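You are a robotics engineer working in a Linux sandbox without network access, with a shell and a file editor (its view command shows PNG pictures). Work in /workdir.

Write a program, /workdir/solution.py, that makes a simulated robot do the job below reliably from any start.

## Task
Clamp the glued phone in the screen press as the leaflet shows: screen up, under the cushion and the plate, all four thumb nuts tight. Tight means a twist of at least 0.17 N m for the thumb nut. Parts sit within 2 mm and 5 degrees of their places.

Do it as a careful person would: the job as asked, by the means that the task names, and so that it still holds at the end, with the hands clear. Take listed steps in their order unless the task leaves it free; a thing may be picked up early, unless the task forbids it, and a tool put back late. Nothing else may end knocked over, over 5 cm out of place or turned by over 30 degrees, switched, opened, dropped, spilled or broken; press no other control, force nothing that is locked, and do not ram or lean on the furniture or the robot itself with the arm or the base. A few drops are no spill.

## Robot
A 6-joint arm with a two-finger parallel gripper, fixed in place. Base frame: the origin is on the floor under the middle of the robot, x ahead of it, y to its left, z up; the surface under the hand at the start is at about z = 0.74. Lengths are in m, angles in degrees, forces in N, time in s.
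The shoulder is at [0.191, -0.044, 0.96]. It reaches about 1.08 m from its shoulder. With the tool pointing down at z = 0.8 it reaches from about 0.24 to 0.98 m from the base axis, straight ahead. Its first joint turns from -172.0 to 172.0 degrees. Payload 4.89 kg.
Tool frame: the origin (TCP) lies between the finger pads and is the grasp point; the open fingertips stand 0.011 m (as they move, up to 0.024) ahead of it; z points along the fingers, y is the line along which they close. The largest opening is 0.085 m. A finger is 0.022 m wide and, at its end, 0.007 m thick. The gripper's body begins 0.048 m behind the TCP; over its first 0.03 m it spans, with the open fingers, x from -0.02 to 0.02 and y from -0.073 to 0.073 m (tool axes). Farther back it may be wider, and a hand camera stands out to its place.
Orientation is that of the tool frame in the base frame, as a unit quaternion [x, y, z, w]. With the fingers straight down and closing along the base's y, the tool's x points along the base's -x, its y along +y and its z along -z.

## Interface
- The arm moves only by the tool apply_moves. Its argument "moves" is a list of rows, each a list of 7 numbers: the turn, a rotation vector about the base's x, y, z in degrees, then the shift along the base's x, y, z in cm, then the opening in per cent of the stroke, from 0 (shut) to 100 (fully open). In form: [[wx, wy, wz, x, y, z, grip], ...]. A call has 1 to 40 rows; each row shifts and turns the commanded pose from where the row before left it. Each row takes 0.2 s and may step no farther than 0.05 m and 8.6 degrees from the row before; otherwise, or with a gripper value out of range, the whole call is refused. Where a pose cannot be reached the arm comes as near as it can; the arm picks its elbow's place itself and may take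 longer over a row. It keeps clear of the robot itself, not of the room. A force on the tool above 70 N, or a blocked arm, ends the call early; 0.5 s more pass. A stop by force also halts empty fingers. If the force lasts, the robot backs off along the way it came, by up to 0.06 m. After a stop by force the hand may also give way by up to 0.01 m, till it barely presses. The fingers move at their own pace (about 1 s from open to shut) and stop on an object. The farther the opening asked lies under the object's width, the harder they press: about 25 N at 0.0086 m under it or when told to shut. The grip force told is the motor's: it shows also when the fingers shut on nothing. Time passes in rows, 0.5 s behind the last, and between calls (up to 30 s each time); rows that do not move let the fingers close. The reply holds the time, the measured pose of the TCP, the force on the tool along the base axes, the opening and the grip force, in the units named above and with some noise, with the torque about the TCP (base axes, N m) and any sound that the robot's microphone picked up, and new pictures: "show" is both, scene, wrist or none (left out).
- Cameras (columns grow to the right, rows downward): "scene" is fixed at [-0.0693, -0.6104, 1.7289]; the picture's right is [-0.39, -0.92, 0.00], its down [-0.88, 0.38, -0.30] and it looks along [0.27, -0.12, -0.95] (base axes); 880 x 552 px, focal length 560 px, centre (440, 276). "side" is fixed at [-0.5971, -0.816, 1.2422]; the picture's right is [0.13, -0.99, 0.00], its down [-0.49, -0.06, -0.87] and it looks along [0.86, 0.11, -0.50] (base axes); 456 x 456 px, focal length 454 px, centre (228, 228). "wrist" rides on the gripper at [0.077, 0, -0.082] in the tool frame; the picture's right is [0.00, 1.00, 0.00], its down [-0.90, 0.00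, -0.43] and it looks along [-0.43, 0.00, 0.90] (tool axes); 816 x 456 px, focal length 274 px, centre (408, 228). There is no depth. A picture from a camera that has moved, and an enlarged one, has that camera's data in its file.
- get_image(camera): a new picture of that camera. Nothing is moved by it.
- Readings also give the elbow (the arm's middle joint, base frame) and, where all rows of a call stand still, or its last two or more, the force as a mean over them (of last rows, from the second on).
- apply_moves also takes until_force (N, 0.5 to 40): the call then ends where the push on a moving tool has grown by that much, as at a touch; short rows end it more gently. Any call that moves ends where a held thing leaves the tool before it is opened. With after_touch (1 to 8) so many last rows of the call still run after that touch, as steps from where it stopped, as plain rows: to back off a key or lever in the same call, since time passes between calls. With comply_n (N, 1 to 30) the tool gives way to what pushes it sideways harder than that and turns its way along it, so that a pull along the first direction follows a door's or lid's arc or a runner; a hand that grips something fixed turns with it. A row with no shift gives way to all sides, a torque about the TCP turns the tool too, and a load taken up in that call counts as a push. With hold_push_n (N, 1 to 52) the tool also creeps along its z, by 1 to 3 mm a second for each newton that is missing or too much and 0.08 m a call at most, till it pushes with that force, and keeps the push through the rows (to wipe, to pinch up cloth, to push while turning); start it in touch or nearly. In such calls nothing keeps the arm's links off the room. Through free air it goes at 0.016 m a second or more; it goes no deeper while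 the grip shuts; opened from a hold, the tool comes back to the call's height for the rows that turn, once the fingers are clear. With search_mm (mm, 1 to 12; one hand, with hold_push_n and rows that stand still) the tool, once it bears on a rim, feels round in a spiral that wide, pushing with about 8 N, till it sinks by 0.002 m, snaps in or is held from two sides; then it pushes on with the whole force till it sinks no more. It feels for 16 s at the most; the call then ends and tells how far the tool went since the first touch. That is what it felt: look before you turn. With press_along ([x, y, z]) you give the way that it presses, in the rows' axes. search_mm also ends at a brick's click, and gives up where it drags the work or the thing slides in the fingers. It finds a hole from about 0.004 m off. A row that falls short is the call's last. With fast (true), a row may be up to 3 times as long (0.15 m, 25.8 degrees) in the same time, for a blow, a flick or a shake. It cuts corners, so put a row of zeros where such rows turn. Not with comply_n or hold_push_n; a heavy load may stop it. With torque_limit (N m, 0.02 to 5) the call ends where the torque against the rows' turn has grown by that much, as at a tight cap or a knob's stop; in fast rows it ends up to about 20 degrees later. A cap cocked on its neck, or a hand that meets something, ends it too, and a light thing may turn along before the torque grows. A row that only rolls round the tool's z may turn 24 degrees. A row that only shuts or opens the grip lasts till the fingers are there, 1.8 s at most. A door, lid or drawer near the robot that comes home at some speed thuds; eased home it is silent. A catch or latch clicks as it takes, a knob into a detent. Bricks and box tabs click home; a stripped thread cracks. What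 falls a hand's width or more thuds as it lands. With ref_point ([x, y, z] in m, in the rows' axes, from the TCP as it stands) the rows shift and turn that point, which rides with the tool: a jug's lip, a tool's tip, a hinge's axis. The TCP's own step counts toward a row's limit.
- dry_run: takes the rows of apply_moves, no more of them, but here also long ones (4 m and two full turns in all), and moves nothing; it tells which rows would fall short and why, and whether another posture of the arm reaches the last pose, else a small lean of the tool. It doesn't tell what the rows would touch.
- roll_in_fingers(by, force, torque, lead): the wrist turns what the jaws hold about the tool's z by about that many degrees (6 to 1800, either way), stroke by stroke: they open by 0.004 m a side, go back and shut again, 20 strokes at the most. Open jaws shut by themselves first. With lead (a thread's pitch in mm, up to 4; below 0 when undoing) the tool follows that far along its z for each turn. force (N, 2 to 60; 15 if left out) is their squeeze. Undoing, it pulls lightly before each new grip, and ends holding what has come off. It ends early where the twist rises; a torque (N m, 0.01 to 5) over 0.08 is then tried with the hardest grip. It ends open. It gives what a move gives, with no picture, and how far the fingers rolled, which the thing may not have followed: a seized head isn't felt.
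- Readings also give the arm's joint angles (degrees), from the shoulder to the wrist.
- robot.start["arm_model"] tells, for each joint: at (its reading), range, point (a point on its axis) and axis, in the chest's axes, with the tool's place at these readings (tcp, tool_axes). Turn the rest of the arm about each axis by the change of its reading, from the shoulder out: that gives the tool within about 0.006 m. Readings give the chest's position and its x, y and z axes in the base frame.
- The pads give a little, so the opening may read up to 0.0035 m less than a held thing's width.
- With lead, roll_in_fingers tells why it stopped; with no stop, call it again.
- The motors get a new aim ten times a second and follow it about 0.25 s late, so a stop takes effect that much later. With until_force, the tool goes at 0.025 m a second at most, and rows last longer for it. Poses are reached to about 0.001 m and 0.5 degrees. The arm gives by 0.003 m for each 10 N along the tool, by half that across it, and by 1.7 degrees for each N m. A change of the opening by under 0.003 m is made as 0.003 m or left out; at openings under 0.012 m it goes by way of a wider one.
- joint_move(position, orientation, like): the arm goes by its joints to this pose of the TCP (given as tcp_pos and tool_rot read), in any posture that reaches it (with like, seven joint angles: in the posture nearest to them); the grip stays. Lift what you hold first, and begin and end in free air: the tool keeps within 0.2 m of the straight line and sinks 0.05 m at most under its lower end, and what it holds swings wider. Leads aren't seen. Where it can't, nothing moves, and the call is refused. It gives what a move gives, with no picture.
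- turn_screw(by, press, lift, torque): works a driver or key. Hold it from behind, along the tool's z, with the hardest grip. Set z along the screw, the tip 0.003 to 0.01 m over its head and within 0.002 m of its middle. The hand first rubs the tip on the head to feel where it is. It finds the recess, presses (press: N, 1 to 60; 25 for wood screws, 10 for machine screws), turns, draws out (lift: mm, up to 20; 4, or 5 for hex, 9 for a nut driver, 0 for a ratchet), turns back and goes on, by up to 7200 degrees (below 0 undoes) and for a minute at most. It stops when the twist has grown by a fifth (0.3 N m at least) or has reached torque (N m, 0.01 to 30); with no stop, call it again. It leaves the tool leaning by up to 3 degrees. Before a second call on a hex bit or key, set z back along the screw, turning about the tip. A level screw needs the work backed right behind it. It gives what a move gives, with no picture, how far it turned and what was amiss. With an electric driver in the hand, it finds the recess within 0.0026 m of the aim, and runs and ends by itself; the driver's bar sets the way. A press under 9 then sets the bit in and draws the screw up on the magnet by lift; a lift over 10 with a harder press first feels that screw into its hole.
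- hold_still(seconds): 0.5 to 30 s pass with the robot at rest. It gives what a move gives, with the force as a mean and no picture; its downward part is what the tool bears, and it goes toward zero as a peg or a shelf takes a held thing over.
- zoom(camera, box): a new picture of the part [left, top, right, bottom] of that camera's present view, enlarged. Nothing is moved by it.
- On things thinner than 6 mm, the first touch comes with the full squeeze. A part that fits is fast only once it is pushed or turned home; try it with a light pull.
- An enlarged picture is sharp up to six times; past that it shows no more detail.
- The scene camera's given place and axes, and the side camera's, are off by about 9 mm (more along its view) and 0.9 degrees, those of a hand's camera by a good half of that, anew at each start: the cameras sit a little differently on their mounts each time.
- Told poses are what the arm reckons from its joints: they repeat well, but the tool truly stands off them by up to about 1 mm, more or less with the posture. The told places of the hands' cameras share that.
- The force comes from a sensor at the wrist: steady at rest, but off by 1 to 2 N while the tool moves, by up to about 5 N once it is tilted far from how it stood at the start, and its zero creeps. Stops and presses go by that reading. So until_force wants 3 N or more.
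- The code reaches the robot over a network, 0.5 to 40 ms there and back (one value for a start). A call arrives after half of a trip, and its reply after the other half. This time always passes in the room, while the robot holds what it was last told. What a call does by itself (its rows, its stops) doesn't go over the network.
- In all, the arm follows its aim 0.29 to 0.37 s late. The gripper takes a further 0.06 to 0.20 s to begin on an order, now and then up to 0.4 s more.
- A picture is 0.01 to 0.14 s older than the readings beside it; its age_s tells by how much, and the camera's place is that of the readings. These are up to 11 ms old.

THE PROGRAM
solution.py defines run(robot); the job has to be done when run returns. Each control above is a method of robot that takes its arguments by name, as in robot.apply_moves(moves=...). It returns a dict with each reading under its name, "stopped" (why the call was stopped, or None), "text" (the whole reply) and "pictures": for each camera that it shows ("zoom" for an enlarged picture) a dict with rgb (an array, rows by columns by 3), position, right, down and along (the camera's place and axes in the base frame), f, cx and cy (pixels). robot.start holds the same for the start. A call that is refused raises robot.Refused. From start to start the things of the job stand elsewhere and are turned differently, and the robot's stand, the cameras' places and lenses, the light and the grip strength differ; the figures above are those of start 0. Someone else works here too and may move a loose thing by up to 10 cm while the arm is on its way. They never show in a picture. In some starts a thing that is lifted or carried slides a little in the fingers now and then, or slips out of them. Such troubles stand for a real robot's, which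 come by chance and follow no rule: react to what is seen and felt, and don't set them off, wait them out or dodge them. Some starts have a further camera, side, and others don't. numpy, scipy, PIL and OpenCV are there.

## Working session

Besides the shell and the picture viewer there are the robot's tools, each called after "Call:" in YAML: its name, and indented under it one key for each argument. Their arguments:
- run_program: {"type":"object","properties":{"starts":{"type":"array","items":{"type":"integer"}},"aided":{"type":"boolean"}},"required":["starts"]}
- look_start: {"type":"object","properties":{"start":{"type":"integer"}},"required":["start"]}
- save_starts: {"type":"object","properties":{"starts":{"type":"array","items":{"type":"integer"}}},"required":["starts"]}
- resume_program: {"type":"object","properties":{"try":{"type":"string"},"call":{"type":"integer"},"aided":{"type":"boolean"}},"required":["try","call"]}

Start 0 reads:
time_s: 0.0
tcp_pos: [0.0533, -0.4357, 1.0005]
tool_rot: [0.001, 1.0, 0.0, 0.0]
contact_force: [0.0, 0.0, 0.0]
torque: [0.0, 0.0, 0.0]
gripper_width: 0.0853
gripper_force: 0.1
joint angles: [-108.7, -7.0, 0.0, 117.8, 110.8, 90.1, -108.7]
elbow: [0.0832, 0.047, 1.3821]
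chest position: [0.0001, -0.0001, 0.96]
chest axes: [[1.0, 0.0, 0.0], [0.0, 1.0, 0.0], [0.0, 0.0, 1.0]]
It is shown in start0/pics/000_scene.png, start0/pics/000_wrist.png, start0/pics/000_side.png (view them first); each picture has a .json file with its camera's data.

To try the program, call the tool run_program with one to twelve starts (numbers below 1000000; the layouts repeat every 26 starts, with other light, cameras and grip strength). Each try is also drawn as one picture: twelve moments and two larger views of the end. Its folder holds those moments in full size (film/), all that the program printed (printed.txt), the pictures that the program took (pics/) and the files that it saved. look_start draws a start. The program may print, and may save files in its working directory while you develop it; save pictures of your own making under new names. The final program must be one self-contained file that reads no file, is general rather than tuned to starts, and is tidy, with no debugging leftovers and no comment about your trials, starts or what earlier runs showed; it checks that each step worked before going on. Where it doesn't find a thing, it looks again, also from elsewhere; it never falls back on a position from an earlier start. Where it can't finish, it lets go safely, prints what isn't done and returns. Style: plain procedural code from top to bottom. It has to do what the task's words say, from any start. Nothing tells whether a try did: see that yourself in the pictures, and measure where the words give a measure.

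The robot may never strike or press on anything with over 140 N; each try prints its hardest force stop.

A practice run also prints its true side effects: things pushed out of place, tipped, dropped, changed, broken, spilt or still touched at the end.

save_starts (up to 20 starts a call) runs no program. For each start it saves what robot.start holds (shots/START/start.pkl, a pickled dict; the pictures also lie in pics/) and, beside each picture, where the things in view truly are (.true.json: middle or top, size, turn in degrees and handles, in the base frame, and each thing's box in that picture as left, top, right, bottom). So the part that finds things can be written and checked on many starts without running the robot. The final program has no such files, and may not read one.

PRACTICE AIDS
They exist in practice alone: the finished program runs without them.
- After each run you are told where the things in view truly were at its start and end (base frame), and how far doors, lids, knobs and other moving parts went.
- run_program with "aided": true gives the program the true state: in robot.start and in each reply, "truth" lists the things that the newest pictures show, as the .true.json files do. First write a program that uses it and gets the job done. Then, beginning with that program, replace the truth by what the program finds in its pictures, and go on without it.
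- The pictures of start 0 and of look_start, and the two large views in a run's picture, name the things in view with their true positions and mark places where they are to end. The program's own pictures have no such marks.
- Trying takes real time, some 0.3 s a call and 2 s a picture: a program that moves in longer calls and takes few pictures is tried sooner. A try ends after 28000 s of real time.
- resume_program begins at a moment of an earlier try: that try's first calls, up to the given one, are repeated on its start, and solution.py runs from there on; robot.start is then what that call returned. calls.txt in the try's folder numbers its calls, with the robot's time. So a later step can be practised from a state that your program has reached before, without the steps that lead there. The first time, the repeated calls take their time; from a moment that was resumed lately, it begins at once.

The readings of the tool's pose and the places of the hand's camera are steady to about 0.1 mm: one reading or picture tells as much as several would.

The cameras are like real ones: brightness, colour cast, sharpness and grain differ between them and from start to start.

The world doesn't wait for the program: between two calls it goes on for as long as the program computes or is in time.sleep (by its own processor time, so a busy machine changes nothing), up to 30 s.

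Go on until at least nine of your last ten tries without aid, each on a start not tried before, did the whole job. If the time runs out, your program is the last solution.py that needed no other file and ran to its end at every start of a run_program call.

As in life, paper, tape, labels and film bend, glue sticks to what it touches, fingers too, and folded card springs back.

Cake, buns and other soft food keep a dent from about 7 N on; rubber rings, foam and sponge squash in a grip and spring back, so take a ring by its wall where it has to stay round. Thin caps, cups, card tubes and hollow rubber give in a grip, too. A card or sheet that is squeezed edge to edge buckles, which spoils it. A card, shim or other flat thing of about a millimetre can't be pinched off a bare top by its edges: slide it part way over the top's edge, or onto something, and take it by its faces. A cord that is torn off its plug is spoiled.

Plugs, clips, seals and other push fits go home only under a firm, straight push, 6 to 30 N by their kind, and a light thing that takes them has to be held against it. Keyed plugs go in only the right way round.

```bash
cd /workdir; ls -laR . | head -50; cat start0/pics/*.json; nproc; free -g; python3 -V
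```

```text
.:
total 16
drwxr-xr-x  4 agent agent 4096 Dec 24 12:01 .
drwxr-xr-x 22 root  root  4096 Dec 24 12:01 ..
drwxr-xr-x  2 agent agent 4096 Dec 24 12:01 pics
drwxr-xr-x  3 agent agent 4096 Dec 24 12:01 start0

./pics:
total 8
drwxr-xr-x 2 agent agent 4096 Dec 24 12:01 .
drwxr-xr-x 4 agent agent 4096 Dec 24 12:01 ..

./start0:
total 12
drwxr-xr-x 3 agent agent 4096 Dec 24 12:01 .
drwxr-xr-x 4 agent agent 4096 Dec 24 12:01 ..
drwxr-xr-x 2 agent agent 4096 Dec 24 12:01 pics

./start0/pics:
total 1528
drwxr-xr-x 2 agent agent   4096 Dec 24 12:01 .
drwxr-xr-x 3 agent agent   4096 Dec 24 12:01 ..
-rw-r--r-- 1 agent agent    198 Jan  1  1970 000_scene.json
-rw-r--r-- 1 agent agent 600004 Jan  1  1970 000_scene.png
-rw-r--r-- 1 agent agent    197 Jan  1  1970 000_side.json
-rw-r--r-- 1 agent agent 338544 Jan  1  1970 000_side.png
-rw-r--r-- 1 agent agent    194 Jan  1  1970 000_wrist.json
-rw-r--r-- 1 agent agent 601492 Jan  1  1970 000_wrist.png
{"position": [-0.0693, -0.6104, 1.7289], "right": [-0.3949, -0.9187, 0.0], "down": [-0.877, 0.377, -0.298], "along": [0.2738, -0.1177, -0.9546], "f": 559.7, "cx": 440.0, "cy": 276.0, "age_s": 0.077}{"position": [-0.5971, -0.816, 1.2422], "right": [0.1262, -0.992, 0.0], "down": [-0.4925, -0.0626, -0.868], "along": [0.8611, 0.1095, -0.4965], "f": 454.2, "cx": 228.0, "cy": 228.0, "age_s": 0.091}{"position": [-0.0239, -0.436, 1.0815], "right": [0.0014, 1.0, 0.0], "down": [0.9026, -0.0013, 0.4306], "along": [0.4306, -0.0006, -0.9026], "f": 273.8, "cx": 408.0, "cy": 228.0, "age_s": 0.067}2
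               total        used        free      shared  buff/cache   available
Mem:               3           0           3           0           0           3
Swap:              0           0           0
Python 3.13.15
```

View /workdir/start0/pics/000_scene.png

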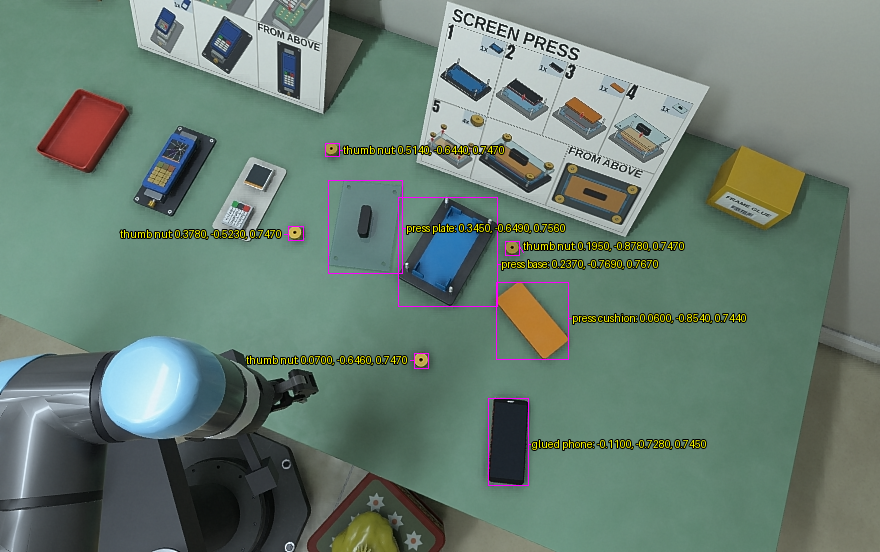

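View /workdir/start0/pics/000_wrist.png

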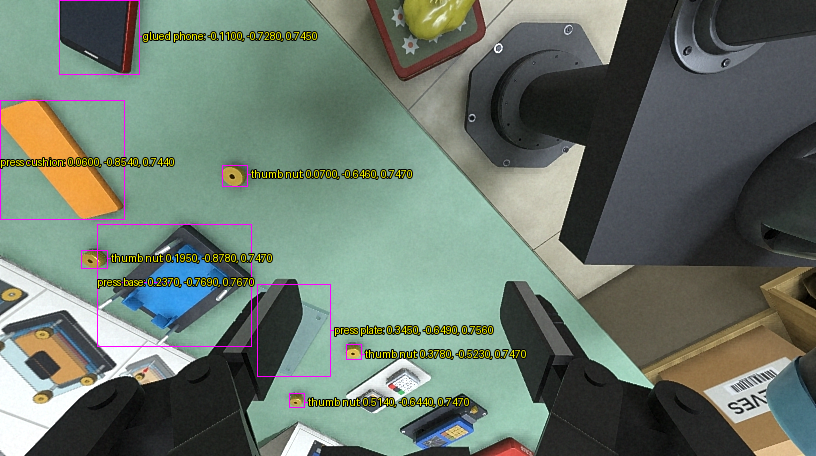

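View /workdir/start0/pics/000_side.png

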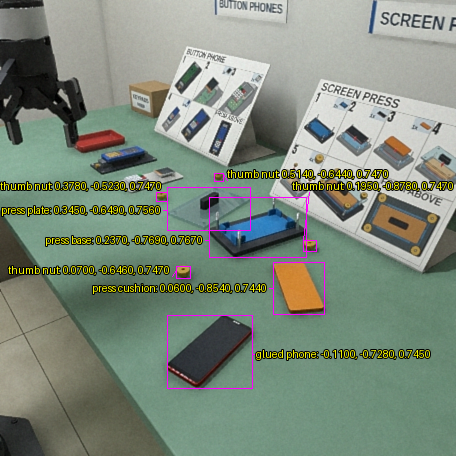

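Call:
save_starts:
  starts: [0,1,2,3,4,5,6,7,8,9,10,11,12,13,14,15,16,17,18,19]

```text
shots/0: start.pkl, pics/000_scene.true.json, pics/000_wrist.true.json, pics/000_side.true.json
shots/1: start.pkl, pics/000_scene.true.json, pics/000_wrist.true.json, pics/000_side.true.json
shots/2: start.pkl, pics/000_scene.true.json, pics/000_wrist.true.json, pics/000_side.true.json
shots/3: start.pkl, pics/000_scene.true.json, pics/000_wrist.true.json, pics/000_side.true.json
shots/4: start.pkl, pics/000_scene.true.json, pics/000_wrist.true.json, pics/000_side.true.json
shots/5: start.pkl, pics/000_scene.true.json, pics/000_wrist.true.json, pics/000_side.true.json
shots/6: start.pkl, pics/000_scene.true.json, pics/000_wrist.true.json, pics/000_side.true.json
shots/7: start.pkl, pics/000_scene.true.json, pics/000_wrist.true.json, pics/000_side.true.json
shots/8: start.pkl, pics/000_scene.true.json, pics/000_wrist.true.json, pics/000_side.true.json
shots/9: start.pkl, pics/000_scene.true.json, pics/000_wrist.true.json, pics/000_side.true.json
shots/10: start.pkl, pics/000_scene.true.json, pics/000_wrist.true.json, pics/000_side.true.json
shots/11: start.pkl, pics/000_scene.true.json, pics/000_wrist.true.json, pics/000_side.true.json
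shots/12: start.pkl, pics/000_scene.true.json, pics/000_wrist.true.json, pics/000_side.true.json
shots/13: start.pkl, pics/000_scene.true.json, pics/000_wrist.true.json, pics/000_side.true.json
shots/14: start.pkl, pics/000_scene.true.json, pics/000_wrist.true.json, pics/000_side.true.json
shots/15: start.pkl, pics/000_scene.true.json, pics/000_wrist.true.json, pics/000_side.true.json
shots/16: start.pkl, pics/000_scene.true.json, pics/000_wrist.true.json, pics/000_side.true.json
shots/17: start.pkl, pics/000_scene.true.json, pics/000_wrist.true.json, pics/000_side.true.json
shots/18: start.pkl, pics/000_scene.true.json, pics/000_wrist.true.json, pics/000_side.true.json
shots/19: start.pkl, pics/000_scene.true.json, pics/000_wrist.true.json, pics/000_side.true.json
```

Call:
save_starts:
  starts: [20,21,22,23,24,25,26,27,28,29,30,31,32,33,34,35,36,37,38,39]

```text
shots/20: start.pkl, pics/000_scene.true.json, pics/000_wrist.true.json, pics/000_side.true.json
shots/21: start.pkl, pics/000_scene.true.json, pics/000_wrist.true.json, pics/000_side.true.json
shots/22: start.pkl, pics/000_scene.true.json, pics/000_wrist.true.json, pics/000_side.true.json
shots/23: start.pkl, pics/000_scene.true.json, pics/000_wrist.true.json, pics/000_side.true.json
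shots/24: start.pkl, pics/000_scene.true.json, pics/000_wrist.true.json, pics/000_side.true.json
shots/25: start.pkl, pics/000_scene.true.json, pics/000_wrist.true.json, pics/000_side.true.json
shots/26: start.pkl, pics/000_scene.true.json, pics/000_wrist.true.json, pics/000_side.true.json
shots/27: start.pkl, pics/000_scene.true.json, pics/000_wrist.true.json, pics/000_side.true.json
shots/28: start.pkl, pics/000_scene.true.json, pics/000_wrist.true.json, pics/000_side.true.json
shots/29: start.pkl, pics/000_scene.true.json, pics/000_wrist.true.json, pics/000_side.true.json
shots/30: start.pkl, pics/000_scene.true.json, pics/000_wrist.true.json, pics/000_side.true.json
shots/31: start.pkl, pics/000_scene.true.json, pics/000_wrist.true.json, pics/000_side.true.json
shots/32: start.pkl, pics/000_scene.true.json, pics/000_wrist.true.json, pics/000_side.true.json
shots/33: start.pkl, pics/000_scene.true.json, pics/000_wrist.true.json, pics/000_side.true.json
shots/34: start.pkl, pics/000_scene.true.json, pics/000_wrist.true.json, pics/000_side.true.json
shots/35: start.pkl, pics/000_scene.true.json, pics/000_wrist.true.json, pics/000_side.true.json
shots/36: start.pkl, pics/000_scene.true.json, pics/000_wrist.true.json, pics/000_side.true.json
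shots/37: start.pkl, pics/000_scene.true.json, pics/000_wrist.true.json, pics/000_side.true.json
shots/38: start.pkl, pics/000_scene.true.json, pics/000_wrist.true.json, pics/000_side.true.json
shots/39: start.pkl, pics/000_scene.true.json, pics/000_wrist.true.json, pics/000_side.true.json
```

```bash
cd /workdir; ls shots/0 shots/0/pics; cat shots/0/pics/000_scene.true.json; echo; python3 -c "
import pickle
s=pickle.load(open('shots/0/start.pkl','rb'))
for k,v in s.items():
    if k!='pictures': print(k,':',v)
for k,v in s['pictures'].items(): print(k,{a:(b if a!='rgb' else b.shape) for a,b in v.items()})
"; pip list 2>/dev/null
```

```text
shots/0:
pics
start.pkl

shots/0/pics:
000_scene.json
000_scene.png
000_scene.true.json
000_side.json
000_side.png
000_side.true.json
000_wrist.json
000_wrist.png
000_wrist.true.json
{"time_s": 0.0, "things": [{"name": "press base", "centre": [0.237, -0.769, 0.767], "size": [0.18, 0.112, 0.053], "yaw": 128.0, "tilt": 0, "foot_top_z": [0.74, 0.793], "box": [398, 197, 497, 306]}, {"name": "glued phone", "centre": [-0.11, -0.728, 0.745], "size": [0.136, 0.059, 0.01], "yaw": -29.0, "tilt": 0, "foot_top_z": [0.74, 0.75], "box": [488, 398, 528, 485]}, {"name": "press cushion", "centre": [0.06, -0.854, 0.744], "size": [0.136, 0.059, 0.009], "yaw": 14.0, "tilt": 0, "foot_top_z": [0.74, 0.749], "box": [496, 282, 568, 359]}, {"name": "press plate", "centre": [0.345, -0.649, 0.756], "size": [0.172, 0.112, 0.032], "yaw": 150.0, "tilt": 0, "foot_top_z": [0.74, 0.772], "box": [328, 180, 402, 273]}, {"name": "thumb nut", "centre": [0.514, -0.644, 0.747], "size": [0.025, 0.025, 0.015], "yaw": -112.0, "tilt": 0, "foot_top_z": [0.74, 0.755], "box": [325, 143, 339, 156]}, {"name": "thumb nut", "centre": [0.378, -0.523, 0.747], "size": [0.025, 0.025,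 0.015], "yaw": -102.0, "tilt": 0, "foot_top_z": [0.74, 0.755], "box": [288, 226, 303, 240]}, {"name": "thumb nut", "centre": [0.195, -0.878, 0.747], "size": [0.025, 0.025, 0.015], "yaw": 98.0, "tilt": 0, "foot_top_z": [0.74, 0.755], "box": [505, 241, 519, 255]}, {"name": "thumb nut", "centre": [0.07, -0.646, 0.747], "size": [0.025, 0.025, 0.015], "yaw": 103.0, "tilt": 0, "foot_top_z": [0.74, 0.755], "box": [414, 353, 428, 368]}]}
stopped : None
text : time_s: 0.0
tcp_pos: [0.0533, -0.4357, 1.0005]
tool_rot: [0.001, 1.0, 0.0, 0.0]
contact_force: [0.0, 0.0, 0.0]
torque: [0.0, 0.0, 0.0]
gripper_width: 0.0853
gripper_force: 0.1
joint angles: [-108.7, -7.0, 0.0, 117.8, 110.8, 90.1, -108.7]
elbow: [0.0832, 0.047, 1.3821]
chest position: [0.0001, -0.0001, 0.96]
chest axes: [[1.0, 0.0, 0.0], [0.0, 1.0, 0.0], [0.0, 0.0, 1.0]]
time_s : 0.0
tcp_pos : [0.0533, -0.4357, 1.0005]
tool_rot : [0.001, 1.0, 0.0, 0.0]
contact_force : [0.0, 0.0, 0.0]
torque : [0.0, 0.0, 0.0]
gripper_width : 0.0853
gripper_force : 0.1
joint angles : [-108.7, -7.0, 0.0, 117.8, 110.8, 90.1, -108.7]
elbow : [0.0832, 0.047, 1.3821]
chest position : [0.0001, -0.0001, 0.96]
chest axes : [[1.0, 0.0, 0.0], [0.0, 1.0, 0.0], [0.0, 0.0, 1.0]]
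arm_model : {'at': [-108.74, -6.98, 0.0, 117.81, 110.83, 90.05, -108.69], 'range': [[-170.0, 170.0], [-95.0, 112.0], [0.0, 0.0], [2.0, 164.0], [-66.0, 273.0], [-170.0, 170.0], [-175.0, 175.0]], 'point': [[0.06, 0.0, 0.0], [0.1907, -0.0443, 0.0], [0.1907, -0.0443, 0.0], [0.0832, 0.0467, 0.4219], [-0.0345, -0.3003, 0.2825], [0.0858, -0.3411, 0.2825], [0.0535, -0.4358, 0.1825]], 'axis': [[0.0, 0.0, 1.0], [0.947, -0.3213, 0.0], [0.0, 0.0, 0.0], [0.947, -0.3213, 0.0], [-0.947, 0.3213, 0.0], [0.3213, 0.947, 0.0], [-0.0009, 0.0003, -1.0]], 'slides': [False, False, False, False, False, False, False], 'tcp': [0.0534, -0.4357, 0.0404], 'tool_axes': [[-1.0, 0.001, 0.0009], [0.001, 1.0, 0.0003], [-0.0009, 0.0003, -1.0]]}
scene {'position': array([-0.0693, -0.6104,  1.7289]), 'right': array([-0.3949, -0.9187,  0.    ]), 'down': array([-0.877,  0.377, -0.298]), 'along': array([ 0.2738, -0.1177, -0.9546]), 'f': 559.7, 'cx': 440.0, 'cy': 276.0, 'age_s': 0.077, 'rgb': (552, 880, 3)}
wrist {'position': array([-0.0239, -0.436 ,  1.0815]), 'right': array([0.0014, 1.    , 0.    ]), 'down': array([ 0.9026, -0.0013,  0.4306]), 'along': array([ 4.306e-01, -6.000e-04, -9.026e-01]), 'f': 273.8, 'cx': 408.0, 'cy': 228.0, 'age_s': 0.067, 'rgb': (456, 816, 3)}
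side {'position': array([-0.5971, -0.816 ,  1.2422]), 'right': array([ 0.1262, -0.992 ,  0.    ]), 'down': array([-0.4925, -0.0626, -0.868 ]), 'along': array([ 0.8611,  0.1095, -0.4965]), 'f': 454.2, 'cx': 228.0, 'cy': 228.0, 'age_s': 0.091, 'rgb': (456, 456, 3)}
```

```bash
cd /workdir; cat > survey.py <<'E'
import pickle,json,numpy as np,cv2
for i in range(40):
    s=pickle.load(open(f'shots/{i}/start.pkl','rb'))
    t=json.load(open(f'shots/{i}/pics/000_scene.true.json'))
    p=s['pictures']['scene']
    print(i,s['tcp_pos'],s['tool_rot'],s['joint angles'],'sh',s['arm_model']['point'][1],s['chest position'],'cam',p['position'],p['f'],p['rgb'].shape,list(s['pictures']), s['pictures']['wrist']['f'],s['pictures']['wrist']['rgb'].shape)
    for th in t['things']: print('     ',th['name'],th['centre'],th['size'],th['yaw'],th['tilt'])
E
python3 survey.py > survey.txt; head -120 survey.txt; grep -v '^ ' survey.txt | cut -c1-250 | tail -27
```

```text
0 [0.0533, -0.4357, 1.0005] [0.001, 1.0, 0.0, 0.0] [-108.7, -7.0, 0.0, 117.8, 110.8, 90.1, -108.7] sh [0.1907, -0.0443, 0.0] [0.0001, -0.0001, 0.96] cam [-0.0693 -0.6104  1.7289] 559.7 (552, 880, 3) ['scene', 'wrist', 'side'] 273.8 (456, 816, 3)
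      press base [0.237, -0.769, 0.767] [0.18, 0.112, 0.053] 128.0 0
      glued phone [-0.11, -0.728, 0.745] [0.136, 0.059, 0.01] -29.0 0
      press cushion [0.06, -0.854, 0.744] [0.136, 0.059, 0.009] 14.0 0
      press plate [0.345, -0.649, 0.756] [0.172, 0.112, 0.032] 150.0 0
      thumb nut [0.514, -0.644, 0.747] [0.025, 0.025, 0.015] -112.0 0
      thumb nut [0.378, -0.523, 0.747] [0.025, 0.025, 0.015] -102.0 0
      thumb nut [0.195, -0.878, 0.747] [0.025, 0.025, 0.015] 98.0 0
      thumb nut [0.07, -0.646, 0.747] [0.025, 0.025, 0.015] 103.0 0
1 [-0.1752, -0.3459, 1.0908] [-0.001, 1.0, 0.002, 0.003] [74.2, -91.8, 0.0, 81.0, -10.5, 90.3, 74.2] sh [-0.0728, 0.0375, 0.0] [0.0, -0.0, 0.9599] cam [-0.1959 -0.6018  1.7736] 758.3 (552, 880, 3) ['scene', 'wrist', 'side'] 273.8 (456, 816, 3)
      press base [0.111, -0.688, 0.767] [0.18, 0.112, 0.053] 65.0 0
      glued phone [-0.06, -0.835, 0.745] [0.136, 0.059, 0.01] -102.0 0
      press cushion [0.095, -0.94, 0.744] [0.136, 0.059, 0.009] -154.0 0
      press plate [0.221, -0.475, 0.756] [0.172, 0.112, 0.032] 173.0 0
      thumb nut [0.181, -0.821, 0.747] [0.025, 0.025, 0.015] 16.0 0
      thumb nut [0.341, -0.713, 0.747] [0.025, 0.025, 0.015] -130.0 0
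      thumb nut [0.27, -0.819, 0.747] [0.025, 0.025, 0.015] 62.0 0
      thumb nut [0.312, -0.852, 0.747] [0.025, 0.025, 0.015] 48.0 0
2 [0.449, -0.2943, 1.0343] [0.001, 1.0, 0.0, 0.0] [-53.1, -1.0, 0.0, 107.1, 106.0, 90.0, -52.9] sh [0.1703, 0.0829, 0.0] [0.0001, -0.0001, 0.9602] cam [ 0.687  -0.5464  1.7628] 587.4 (552, 880, 3) ['scene', 'wrist', 'side'] 273.8 (456, 816, 3)
      press base [0.608, -0.401, 0.767] [0.18, 0.112, 0.053] -1.0 0
      glued phone [0.502, -0.664, 0.745] [0.136, 0.059, 0.01] -113.0 0
      press cushion [0.657, -0.59, 0.744] [0.136, 0.059, 0.009] 114.0 0
      press plate [0.633, -0.217, 0.756] [0.172, 0.112, 0.032] -74.0 0
      thumb nut [0.75, -0.562, 0.747] [0.025, 0.025, 0.015] -49.0 0
      thumb nut [0.467, -0.461, 0.747] [0.025, 0.025, 0.015] -85.0 0
      thumb nut [0.781, -0.312, 0.747] [0.025, 0.025, 0.015] 113.0 0
      thumb nut [0.756, -0.109, 0.747] [0.025, 0.025, 0.015] -31.0 0
      new keypad [0.578, -0.04, 0.757] [0.041, 0.05, 0.009] -90.0 0
      small parts mat [0.62, -0.04, 0.746] [0.08, 0.16, 0.013] -90.0 0
      new screen [0.662, -0.04, 0.756] [0.041, 0.046, 0.005] -90.0 0
3 [0.0683, -0.4472, 1.0497] [0.0, 1.0, -0.002, 0.0] [-106.4, -7.5, 0.0, 110.8, 103.4, 89.9, -106.4] sh [0.1924, -0.039, 0.0] [-0.0001, -0.0002, 0.9598] cam [ 0.2749 -0.3651  1.7761] 661.6 (552, 880, 3) ['scene', 'wrist', 'side'] 273.8 (456, 816, 3)
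      press base [0.459, -0.523, 0.767] [0.18, 0.112, 0.053] -35.0 0
      glued phone [0.468, -0.725, 0.745] [0.136, 0.059, 0.01] -168.0 0
      press cushion [0.712, -0.612, 0.744] [0.136, 0.059, 0.009] 133.0 0
      press plate [0.56, -0.235, 0.756] [0.172, 0.112, 0.032] -175.0 0
      thumb nut [0.765, -0.51, 0.747] [0.025, 0.025, 0.015] -58.0 0
      thumb nut [0.786, -0.269, 0.747] [0.025, 0.025, 0.015] 159.0 0
      thumb nut [0.701, -0.381, 0.747] [0.025, 0.025, 0.015] -100.0 0
      thumb nut [0.553, -0.39, 0.747] [0.025, 0.025, 0.015] 112.0 0
4 [0.4719, -0.1227, 1.0549] [0.001, 1.0, 0.0, 0.0] [-34.8, -10.2, 0.0, 112.2, 102.0, 90.0, -34.7] sh [0.1387, 0.1134, 0.0] [0.0, -0.0001, 0.96] cam [ 0.6097 -0.0626  1.8578] 727.8 (552, 880, 3) ['scene', 'wrist', 'side'] 273.8 (456, 816, 3)
      press base [0.683, 0.057, 0.767] [0.18, 0.112, 0.053] -142.0 0
      glued phone [0.83, 0.263, 0.745] [0.136, 0.059, 0.01] -105.0 0
      press cushion [1.004, -0.04, 0.744] [0.136, 0.059, 0.009] 175.0 0
      press plate [0.59, 0.271, 0.756] [0.172, 0.112, 0.032] -149.0 0
      thumb nut [0.717, 0.562, 0.747] [0.025, 0.025, 0.015] 152.0 0
      thumb nut [0.884, 0.127, 0.747] [0.025, 0.025, 0.015] 96.0 0
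      thumb nut [0.709, 0.391, 0.747] [0.025, 0.025, 0.015] 174.0 0
      thumb nut [0.919, 0.026, 0.747] [0.025, 0.025, 0.015] -132.0 0
5 [0.4997, -0.3897, 1.032] [0.001, 1.0, 0.001, 0.0] [-54.7, 12.7, 0.0, 92.1, 104.7, 90.0, -54.6] sh [0.1727, 0.0797, 0.0] [-0.0, -0.0, 0.9599] cam [ 0.5488 -0.3613  1.8094] 513.9 (552, 880, 3) ['scene', 'wrist', 'side'] 273.8 (456, 816, 3)
      press base [0.648, -0.489, 0.767] [0.18, 0.112, 0.053] -24.0 0
      glued phone [0.56, -0.72, 0.745] [0.136, 0.059, 0.01] -77.0 0
      press cushion [0.7, -0.658, 0.744] [0.136, 0.059, 0.009] -180.0 0
      press plate [0.561, -0.277, 0.756] [0.172, 0.112, 0.032] 15.0 0
      thumb nut [0.661, -0.14, 0.747] [0.025, 0.025, 0.015] -95.0 0
      thumb nut [0.606, -0.167, 0.747] [0.025, 0.025, 0.015] -165.0 0
      thumb nut [0.463, -0.523, 0.747] [0.025, 0.025, 0.015] 87.0 0
      thumb nut [0.827, -0.288, 0.747] [0.025, 0.025, 0.015] -63.0 0
6 [0.2063, -0.3932, 0.9939] [0.002, 1.0, 0.0, 0.002] [-88.3, -9.1, 0.0, 120.7, 111.5, 89.8, -88.2] sh [0.1979, 0.004, 0.0] [-0.0, 0.0002, 0.9602] cam [ 0.2508 -0.4302  1.7006] 553.2 (552, 880, 3) ['scene', 'wrist', 'side'] 273.8 (456, 816, 3)
      press base [0.435, -0.476, 0.767] [0.18, 0.112, 0.053] -42.0 0
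      glued phone [0.449, -0.673, 0.745] [0.136, 0.059, 0.01] -150.0 0
      press cushion [0.684, -0.634, 0.744] [0.136, 0.059, 0.009] 101.0 0
      press plate [0.546, -0.222, 0.756] [0.172, 0.112, 0.032] -44.0 0
      thumb nut [0.653, -0.438, 0.747] [0.025, 0.025, 0.015] 128.0 0
      thumb nut [0.592, -0.525, 0.747] [0.025, 0.025, 0.015] -71.0 0
      thumb nut [0.697, -0.316, 0.747] [0.025, 0.025, 0.015] -144.0 0
      thumb nut [0.688, -0.263, 0.747] [0.025, 0.025, 0.015] 121.0 0
7 [0.5853, 0.153, 1.0021] [0.001, 1.0, -0.001, -0.001] [2.1, 8.6, 0.0, 101.7, 110.2, 90.1, 2.1] sh [0.055, 0.1379, 0.0] [0.0, -0.0001, 0.9598] cam [ 0.5144 -0.0865  1.8584] 758.3 (552, 880, 3) ['scene', 'wrist', 'side'] 273.8 (456, 816, 3)
      press base [0.611, -0.456, 0.767] [0.18, 0.112, 0.053] -171.0 0
      glued phone [0.429, -0.667, 0.745] [0.136, 0.059, 0.01] -2.0 0
      press cushion [0.666, -0.624, 0.744] [0.136, 0.059, 0.009] -93.0 0
      press plate [0.593, -0.231, 0.756] [0.172, 0.112, 0.032] 31.0 0
      thumb nut [0.846, -0.172, 0.747] [0.025, 0.025, 0.015] 178.0 0
      thumb nut [0.763, -0.395, 0.747] [0.025, 0.025, 0.015] 168.0 0
      thumb nut [0.731, -0.145, 0.747] [0.025, 0.025, 0.015] -63.0 0
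      thumb nut [0.44, -0.446, 0.747] [0.025, 0.025, 0.015] 57.0 0
      worn keypad [0.594, 0.12, 0.77] [0.041, 0.05, 0.009] -90.0 0
      front shell [0.62, 0.12, 0.77] [0.05, 0.118, 0.008] -90.0 0
      cracked screen [0.646, 0.12, 0.769] [0.041, 0.046, 0.005] -90.0 0
      scrap tray [0.625, 0.32, 0.752] [0.11, 0.15, 0.024] -90.0 0
      new keypad [0.578, -0.04, 0.757] [0.041, 0.05, 0.009] -90.0 0
      new screen [0.662, -0.04, 0.756] [0.041, 0.046, 0.005] -90.0 0
      small parts mat [0.62, -0.04, 0.746] [0.08, 0.16, 0.013] -90.0 0
      leaflet [0.934, 0.12, 0.873] [0.42, 0.193, 0.265] -90.0 0
8 [-0.1686, -0.3497, 1.0906] [0.0, 1.0, 0.0, 0.0] [75.6, -91.8, 0.0, 81.3, -10.4, 90.0, 75.6] sh [-0.0736, 0.0344, 0.0] [-0.0001, 0.0001, 0.96] cam [-0.0749 -0.5515  1.7916] 758.3 (552, 880, 3) ['scene', 'wrist', 'side'] 273.8 (456, 816, 3)
      press base [0.346, -0.739, 0.767] [0.18, 0.112, 0.053] -58.0 0
      glued phone [-0.08, -0.809, 0.745] [0.136, 0.059, 0.01] 11.0 0
      press cushion [0.097, -0.867, 0.744] [0.136, 0.059, 0.009] -59.0 0
      press plate [0.114, -0.648, 0.756] [0.172, 0.112, 0.032] -173.0 0
      thumb nut [0.218, -0.767, 0.747] [0.025, 0.025, 0.015] -126.0 0
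      thumb nut [0.447, -0.601, 0.747] [0.025, 0.025, 0.015] 131.0 0
      thumb nut [0.274, -0.89, 0.747] [0.025, 0.025, 0.015] 144.0 0
      thumb nut [0.189, -0.854, 0.747] [0.025, 0.025, 0.015] 43.0 0
9 [0.5126, -0.1984, 1.0622] [0.001, 1.0, 0.0, -0.001] [-39.4, -1.0, 0.0, 102.9, 101.9, 90.0, -39.3] sh [0.1476, 0.1067, 0.0] [0.0002, -0.0, 0.96] cam [0.5418 0.0493 1.8123] 589.6 (552, 880, 3) ['scene', 'wrist', 'side'] 273.8 (456, 816, 3)
      press base [0.771, 0.062, 0.767] [0.18, 0.112, 0.053] -45.0 0
      glued phone [0.869, -0.202, 0.745] [0.136, 0.059, 0.01] 112.0 0
      press cushion [0.908, 0.133, 0.744] [0.136, 0.059, 0.009] -172.0 0
      press plate [0.573, 0.268, 0.756] [0.172, 0.112, 0.032] -47.0 0
      thumb nut [0.647, 0.442, 0.747] [0.025, 0.025, 0.015] 46.0 0
      thumb nut [0.787, 0.284, 0.747] [0.025, 0.025, 0.015] 33.0 0
      thumb nut [0.651, -0.03, 0.747] [0.025, 0.025, 0.015] 176.0 0
      thumb nut [0.582, -0.026, 0.747] [0.025, 0.025, 0.015] 180.0 0
10 [0.4318, -0.3259, 1.0523] [0.0, 1.0, 0.0, -0.001] [-56.9, -0.7, 0.0, 104.0, 103.3, 90.1, -56.9] sh [0.1756, 0.0753, 0.0] [0.0, -0.0001, 0.96] cam [0.9596 0.1284 1.7969] 547.7 (552, 880, 3) ['scene', 'wrist', 'side'] 273.8 (456, 816, 3)
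      press base [0.818, -0.01, 0.767] [0.18, 0.112, 0.053] -4.0 0
      glued phone [0.539, -0.056, 0.745] [0.136, 0.059, 0.01] -38.0 0
      press cushion [0.876, -0.24, 0.744] [0.136, 0.059, 0.009] 18.0 0
      press plate [1.064, -0.018, 0.756] [0.172, 0.112, 0.032] 19.0 0
      thumb nut [0.793, -0.141, 0.747] [0.025, 0.025, 0.015] -123.0 0
      thumb nut [1.041, -0.178, 0.747] [0.025, 0.025, 0.015] 170.0 0
      thumb nut [0.87, -0.115, 0.747] [0.025, 0.025, 0.015] -74.0 0
      thumb nut [0.69, -0.075, 0.747] [0.025, 0.025, 0.015] 101.0 0
      frame glue carton [0.39, -0.475, 0.78] [0.12, 0.09, 0.08] 174.0 0
11 [0.601, 0.1823, 1.082] [0.0, 1.0, 0.0, 0.0] [5.1, 9.0, 0.0, 89.1, 98.2, 90.0, 5.0] sh [0.0478, 0.1375, 0.0] [-0.0001, 0.0001, 0.9599] cam [0.8351 0.3522 1.7421] 641.3 (552, 880, 3) ['scene', 'wrist', 'side'] 273.8 (456, 816, 3)
      press base [0.767, 0.134, 0.767] [0.18, 0.112, 0.053] -155.0 0
      glued phone [0.533, 0.25, 0.745] [0.136, 0.059, 0.01] -174.0 0
      press cushion [0.602, 0.05, 0.744] [0.136, 0.059, 0.009] -96.0 0
      press plate [1.047, 0.264, 0.756] [0.172, 0.112, 0.032] -123.0 0
      thumb nut [0.931, -0.104, 0.747] [0.025, 0.025, 0.015] -160.0 0
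      thumb nut [0.686, 0.01, 0.747] [0.025, 0.025, 0.015] 148.0 0
      thumb nut [0.846, -0.089, 0.747] [0.025, 0.025, 0.015] 72.0 0
      thumb nut [1.085, 0.059, 0.747] [0.025, 0.025, 0.015] -60.0 0
13 [0.3248, -0.551, 0.9946] [0.0, 1.0, 0.0, -0.001] [-77.0, 17.3, 0.0, 91.9, 109.2, 90.1, -77.0] sh [0.1944, 0.0311, 0.0] [-0.0002, -0.0, 0.96] cam [ 0.4806 -0.1755  1.6712] 735.9 (552, 880, 3) ['scene', 'wrist', 'side'] 273.8 (456, 816, 3)
14 [0.3127, 0.5529, 0.9832] [0.0, 1.0, 0.0, 0.0] [52.7, 17.4, 0.0, 93.6, 111.0, 90.0, 52.7] sh [-0.0498, 0.0836, 0.0] [-0.0001, -0.0, 0.9601] cam [0.3503 0.587  1.6919] 562.6 (552, 880, 3) ['scene', 'wrist', 'side'] 273.8 (456, 816, 3)
15 [0.2566, 0.4835, 1.0862] [0.0, 1.0, 0.0, 0.0] [53.0, 2.2, 0.0, 96.1, 98.3, 90.0, 53.0] sh [-0.0502, 0.0831, 0.0] [-0.0001, -0.0, 0.9601] cam [0.3094 0.5804 1.7211] 758.3 (552, 880, 3) ['scene', 'wrist', 'side'] 273.8 (456, 816, 3)
16 [0.5975, -0.2319, 1.0207] [0.0, 1.0, -0.001, 0.0] [-36.6, 12.8, 0.0, 93.8, 106.6, 90.0, -36.6] sh [0.1422, 0.1109, 0.0] [-0.0, -0.0002, 0.96] cam [ 0.4365 -0.5339  1.7799] 574.4 (552, 880, 3) ['scene', 'wrist', 'side'] 273.8 (456, 816, 3)
17 [0.1809, -0.4747, 1.0416] [0.0, 1.0, 0.0, 0.0] [-91.6, -1.0, 0.0, 106.0, 105.0, 90.0, -91.6] sh [0.1979, -0.0038, 0.0] [0.0, 0.0, 0.9599] cam [ 0.3563 -0.4788  1.7523] 679.1 (552, 880, 3) ['scene', 'wrist', 'side'] 273.8 (456, 816, 3)
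18 [0.1736, 0.5118, 0.9974] [0.0, 1.0, 0.0, 0.0] [62.7, 5.7, 0.0, 105.8, 111.5, 90.0, 62.7] sh [-0.0626, 0.0634, 0.0] [0.0001, -0.0, 0.96] cam [0.7264 0.1717 2.0525] 758.3 (552, 880, 3) ['scene', 'wrist', 'side'] 273.8 (456, 816, 3)
19 [0.4741, -0.0892, 1.0699] [0.0, 1.0, 0.0, 0.0] [-30.6, -11.6, 0.0, 111.0, 99.5, 90.0, -30.6] sh [0.1303, 0.1188, 0.0] [-0.0, -0.0, 0.96] cam [0.1408 0.3203 2.1117] 758.3 (552, 880, 3) ['scene', 'wrist', 'side'] 273.8 (456, 816, 3)
20 [0.1829, -0.4144, 1.0143] [0.0, 1.0, 0.0, 0.0] [-91.6, -8.2, 0.0, 116.7, 108.5, 90.0, -91.5] sh [0.1979, -0.0037, 0.0] [-0.0, 0.0, 0.9602] cam [ 0.3959 -0.1889  1.7275] 563.5 (552, 880, 3) ['scene', 'wrist', 'side'] 273.8 (456, 816, 3)
21 [0.5688, -0.1234, 1.0495] [0.0, 1.0, 0.0, 0.0] [-28.5, 3.4, 0.0, 100.3, 103.7, 90.0, -28.5] sh [0.1258, 0.1213, 0.0] [-0.0001, -0.0002, 0.9601] cam [ 0.3134 -0.3199  1.7631] 679.0 (552, 880, 3) ['scene', 'wrist', 'side'] 273.8 (456, 816, 3)
22 [0.1524, -0.5458, 1.0419] [0.001, 1.0, 0.0, 0.0] [-94.4, 7.8, 0.0, 96.6, 104.3, 90.0, -94.3] sh [0.1976, -0.0105, 0.0] [-0.0002, 0.0, 0.9601] cam [ 0.4238 -0.461   1.8265] 758.3 (552, 880, 3) ['scene', 'wrist', 'side'] 273.8 (456, 816, 3)
23 [0.3768, -0.4047, 0.9863] [-0.001, 1.0, 0.0, 0.0] [-67.0, 4.9, 0.0, 108.4, 113.4, 90.0, -67.1] sh [0.1871, 0.0538, 0.0] [-0.0, 0.0002, 0.9599] cam [ 0.4032 -0.4711  1.7536] 745.5 (552, 880, 3) ['scene', 'wrist', 'side'] 273.8 (456, 816, 3)
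24 [0.2406, -0.3712, 1.0542] [0.001, 1.0, 0.001, -0.001] [-83.0, -12.7, 0.0, 114.2, 101.5, 90.0, -82.9] sh [0.197, 0.0169, 0.0] [-0.0001, -0.0001, 0.96] cam [ 0.0696 -0.5771  1.7228] 642.9 (552, 880, 3) ['scene', 'wrist', 'side'] 273.8 (456, 816, 3)
25 [0.5668, -0.0236, 1.077] [0.0, 1.0, 0.001, 0.0] [-18.0, 0.4, 0.0, 99.3, 99.6, 89.9, -18.0] sh [0.1026, 0.1313, 0.0] [0.0, 0.0001, 0.9598] cam [0.3971 0.37   1.7729] 660.1 (552, 880, 3) ['scene', 'wrist', 'side'] 273.8 (456, 816, 3)
26 [0.2266, -0.4507, 1.0523] [-0.001, 1.0, 0.001, 0.0] [-85.9, -2.7, 0.0, 105.9, 103.2, 90.0, -86.0] sh [0.1976, 0.0099, 0.0] [0.0001, 0.0, 0.9601] cam [-0.0066 -0.6649  1.7505] 540.5 (552, 880, 3) ['scene', 'wrist', 'side'] 273.8 (456, 816, 3)
27 [-0.1416, -0.3613, 1.091] [0.0, 1.0, 0.002, 0.0] [79.7, -91.8, 0.0, 81.9, -9.7, 90.0, 79.8] sh [-0.0758, 0.0247, 0.0] [0.0002, -0.0, 0.9599] cam [ 0.1557 -0.4255  1.7732] 608.4 (552, 880, 3) ['scene', 'wrist', 'side'] 273.8 (456, 816, 3)
28 [0.5974, -0.1249, 1.0703] [0.0, 1.0, 0.0, 0.0] [-27.1, 6.7, 0.0, 93.5, 100.2, 90.0, -27.1] sh [0.1229, 0.1228, 0.0] [-0.0, 0.0001, 0.96] cam [ 0.3977 -0.6159  1.7316] 718.8 (552, 880, 3) ['scene', 'wrist', 'side'] 273.8 (456, 816, 3)
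29 [0.5121, -0.0367, 1.0141] [0.0, 1.0, -0.001, 0.001] [-21.8, -5.1, 0.0, 114.1, 109.1, 90.0, -21.8] sh [0.1112, 0.1281, 0.0] [-0.0, 0.0002, 0.9598] cam [ 0.2446 -0.4781  1.7343] 574.6 (552, 880, 3) ['scene', 'wrist', 'side'] 273.8 (456, 816, 3)
30 [0.4361, -0.1073, 1.0135] [0.0, 1.0, 0.001, -0.001] [-35.9, -14.5, 0.0, 121.7, 107.1, 90.0, -35.9] sh [0.141, 0.1117, 0.0] [0.0001, 0.0, 0.9599] cam [0.5602 0.0211 1.8663] 587.9 (552, 880, 3) ['scene', 'wrist', 'side'] 273.8 (456, 816, 3)
31 [0.5998, -0.0481, 1.0603] [0.0, 1.0, 0.0, 0.0] [-19.4, 5.6, 0.0, 96.2, 101.8, 90.0, -19.4] sh [0.1059, 0.1302, 0.0] [-0.0001, -0.0, 0.9601] cam [ 0.375  -0.4804  1.8258] 553.0 (552, 880, 3) ['scene', 'wrist', 'side'] 273.8 (456, 816, 3)
32 [0.4755, -0.4187, 1.0313] [0.0, 1.0, -0.001, 0.0] [-58.3, 13.0, 0.0, 92.0, 105.0, 90.1, -58.4] sh [0.1774, 0.0725, 0.0] [0.0, -0.0, 0.9599] cam [ 0.3777 -0.5707  1.7195] 551.2 (552, 880, 3) ['scene', 'wrist', 'side'] 273.8 (456, 816, 3)
33 [0.4403, -0.1609, 1.0444] [0.0, 1.0, 0.0, 0.0] [-41.9, -12.4, 0.0, 115.5, 103.1, 90.0, -41.9] sh [0.1521, 0.1028, 0.0] [-0.0, -0.0001, 0.9601] cam [ 0.3921 -0.3466  1.7443] 758.3 (552, 880, 3) ['scene', 'wrist', 'side'] 273.8 (456, 816, 3)
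34 [-0.1482, -0.358, 1.0916] [0.0, 1.0, 0.001, 0.001] [78.6, -91.7, 0.0, 81.8, -9.8, 90.0, 78.6] sh [-0.0753, 0.0272, 0.0] [-0.0002, -0.0002, 0.96] cam [-0.102  -0.6717  1.781 ] 691.2 (552, 880, 3) ['scene', 'wrist', 'side'] 273.8 (456, 816, 3)
35 [0.5215, 0.205, 1.0613] [0.0, 1.0, 0.0, 0.0] [8.6, 0.5, 0.0, 101.6, 102.1, 90.0, 8.6] sh [0.0395, 0.1365, 0.0] [0.0001, 0.0, 0.9601] cam [ 0.6906 -0.3331  1.7528] 553.0 (552, 880, 3) ['scene', 'wrist', 'side'] 273.8 (456, 816, 3)
36 [0.4337, 0.2976, 1.0458] [0.0, 1.0, 0.0, -0.001] [22.2, -2.9, 0.0, 107.1, 104.2, 90.0, 22.3] sh [0.0078, 0.1277, 0.0] [-0.0, 0.0, 0.96] cam [0.7277 0.1807 1.839 ] 691.1 (552, 880, 3) ['scene', 'wrist', 'side'] 273.8 (456, 816, 3)
37 [0.4103, 0.4191, 1.0548] [0.0, 1.0, 0.001, 0.0] [35.9, 6.3, 0.0, 96.3, 102.7, 90.0, 35.9] sh [-0.0209, 0.1118, 0.0] [-0.0001, -0.0, 0.96] cam [0.8328 0.4567 1.7804] 720.7 (552, 880, 3) ['scene', 'wrist', 'side'] 273.8 (456, 816, 3)
38 [0.5344, 0.1917, 0.9903] [0.001, 1.0, 0.001, 0.0] [6.8, 4.3, 0.0, 108.4, 112.8, 89.9, 6.9] sh [0.0437, 0.137, 0.0] [0.0001, -0.0001, 0.96] cam [ 0.46   -0.2173  1.7229] 494.6 (552, 880, 3) ['scene', 'wrist', 'side'] 273.8 (456, 816, 3)
39 [0.2493, -0.4329, 1.0846] [0.0, 1.0, 0.0, 0.0] [-82.9, -4.7, 0.0, 103.1, 98.4, 90.0, -82.9] sh [0.1969, 0.0171, 0.0] [-0.0, -0.0, 0.9598] cam [ 0.3103 -0.3127  1.7025] 758.3 (552, 880, 3) ['scene', 'wrist', 'side'] 273.8 (456, 816, 3)
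```

```bash
cd /workdir; mkdir -p v; python3 -c "
import cv2,numpy as np
for k in range(5):
    ims=[cv2.imread(f'shots/{i}/pics/000_scene.png') for i in range(k*6,k*6+6)]
    ims=[cv2.resize(a,(880,552)) for a in ims]
    for j,a in enumerate(ims): cv2.putText(a,str(k*6+j),(10,30),0,1,(0,0,255),2)
    cv2.imwrite(f'v/m{k}.jpg',np.vstack([np.hstack(ims[j:j+2]) for j in (0,2,4)]))
"
```

```text
(no output)
```

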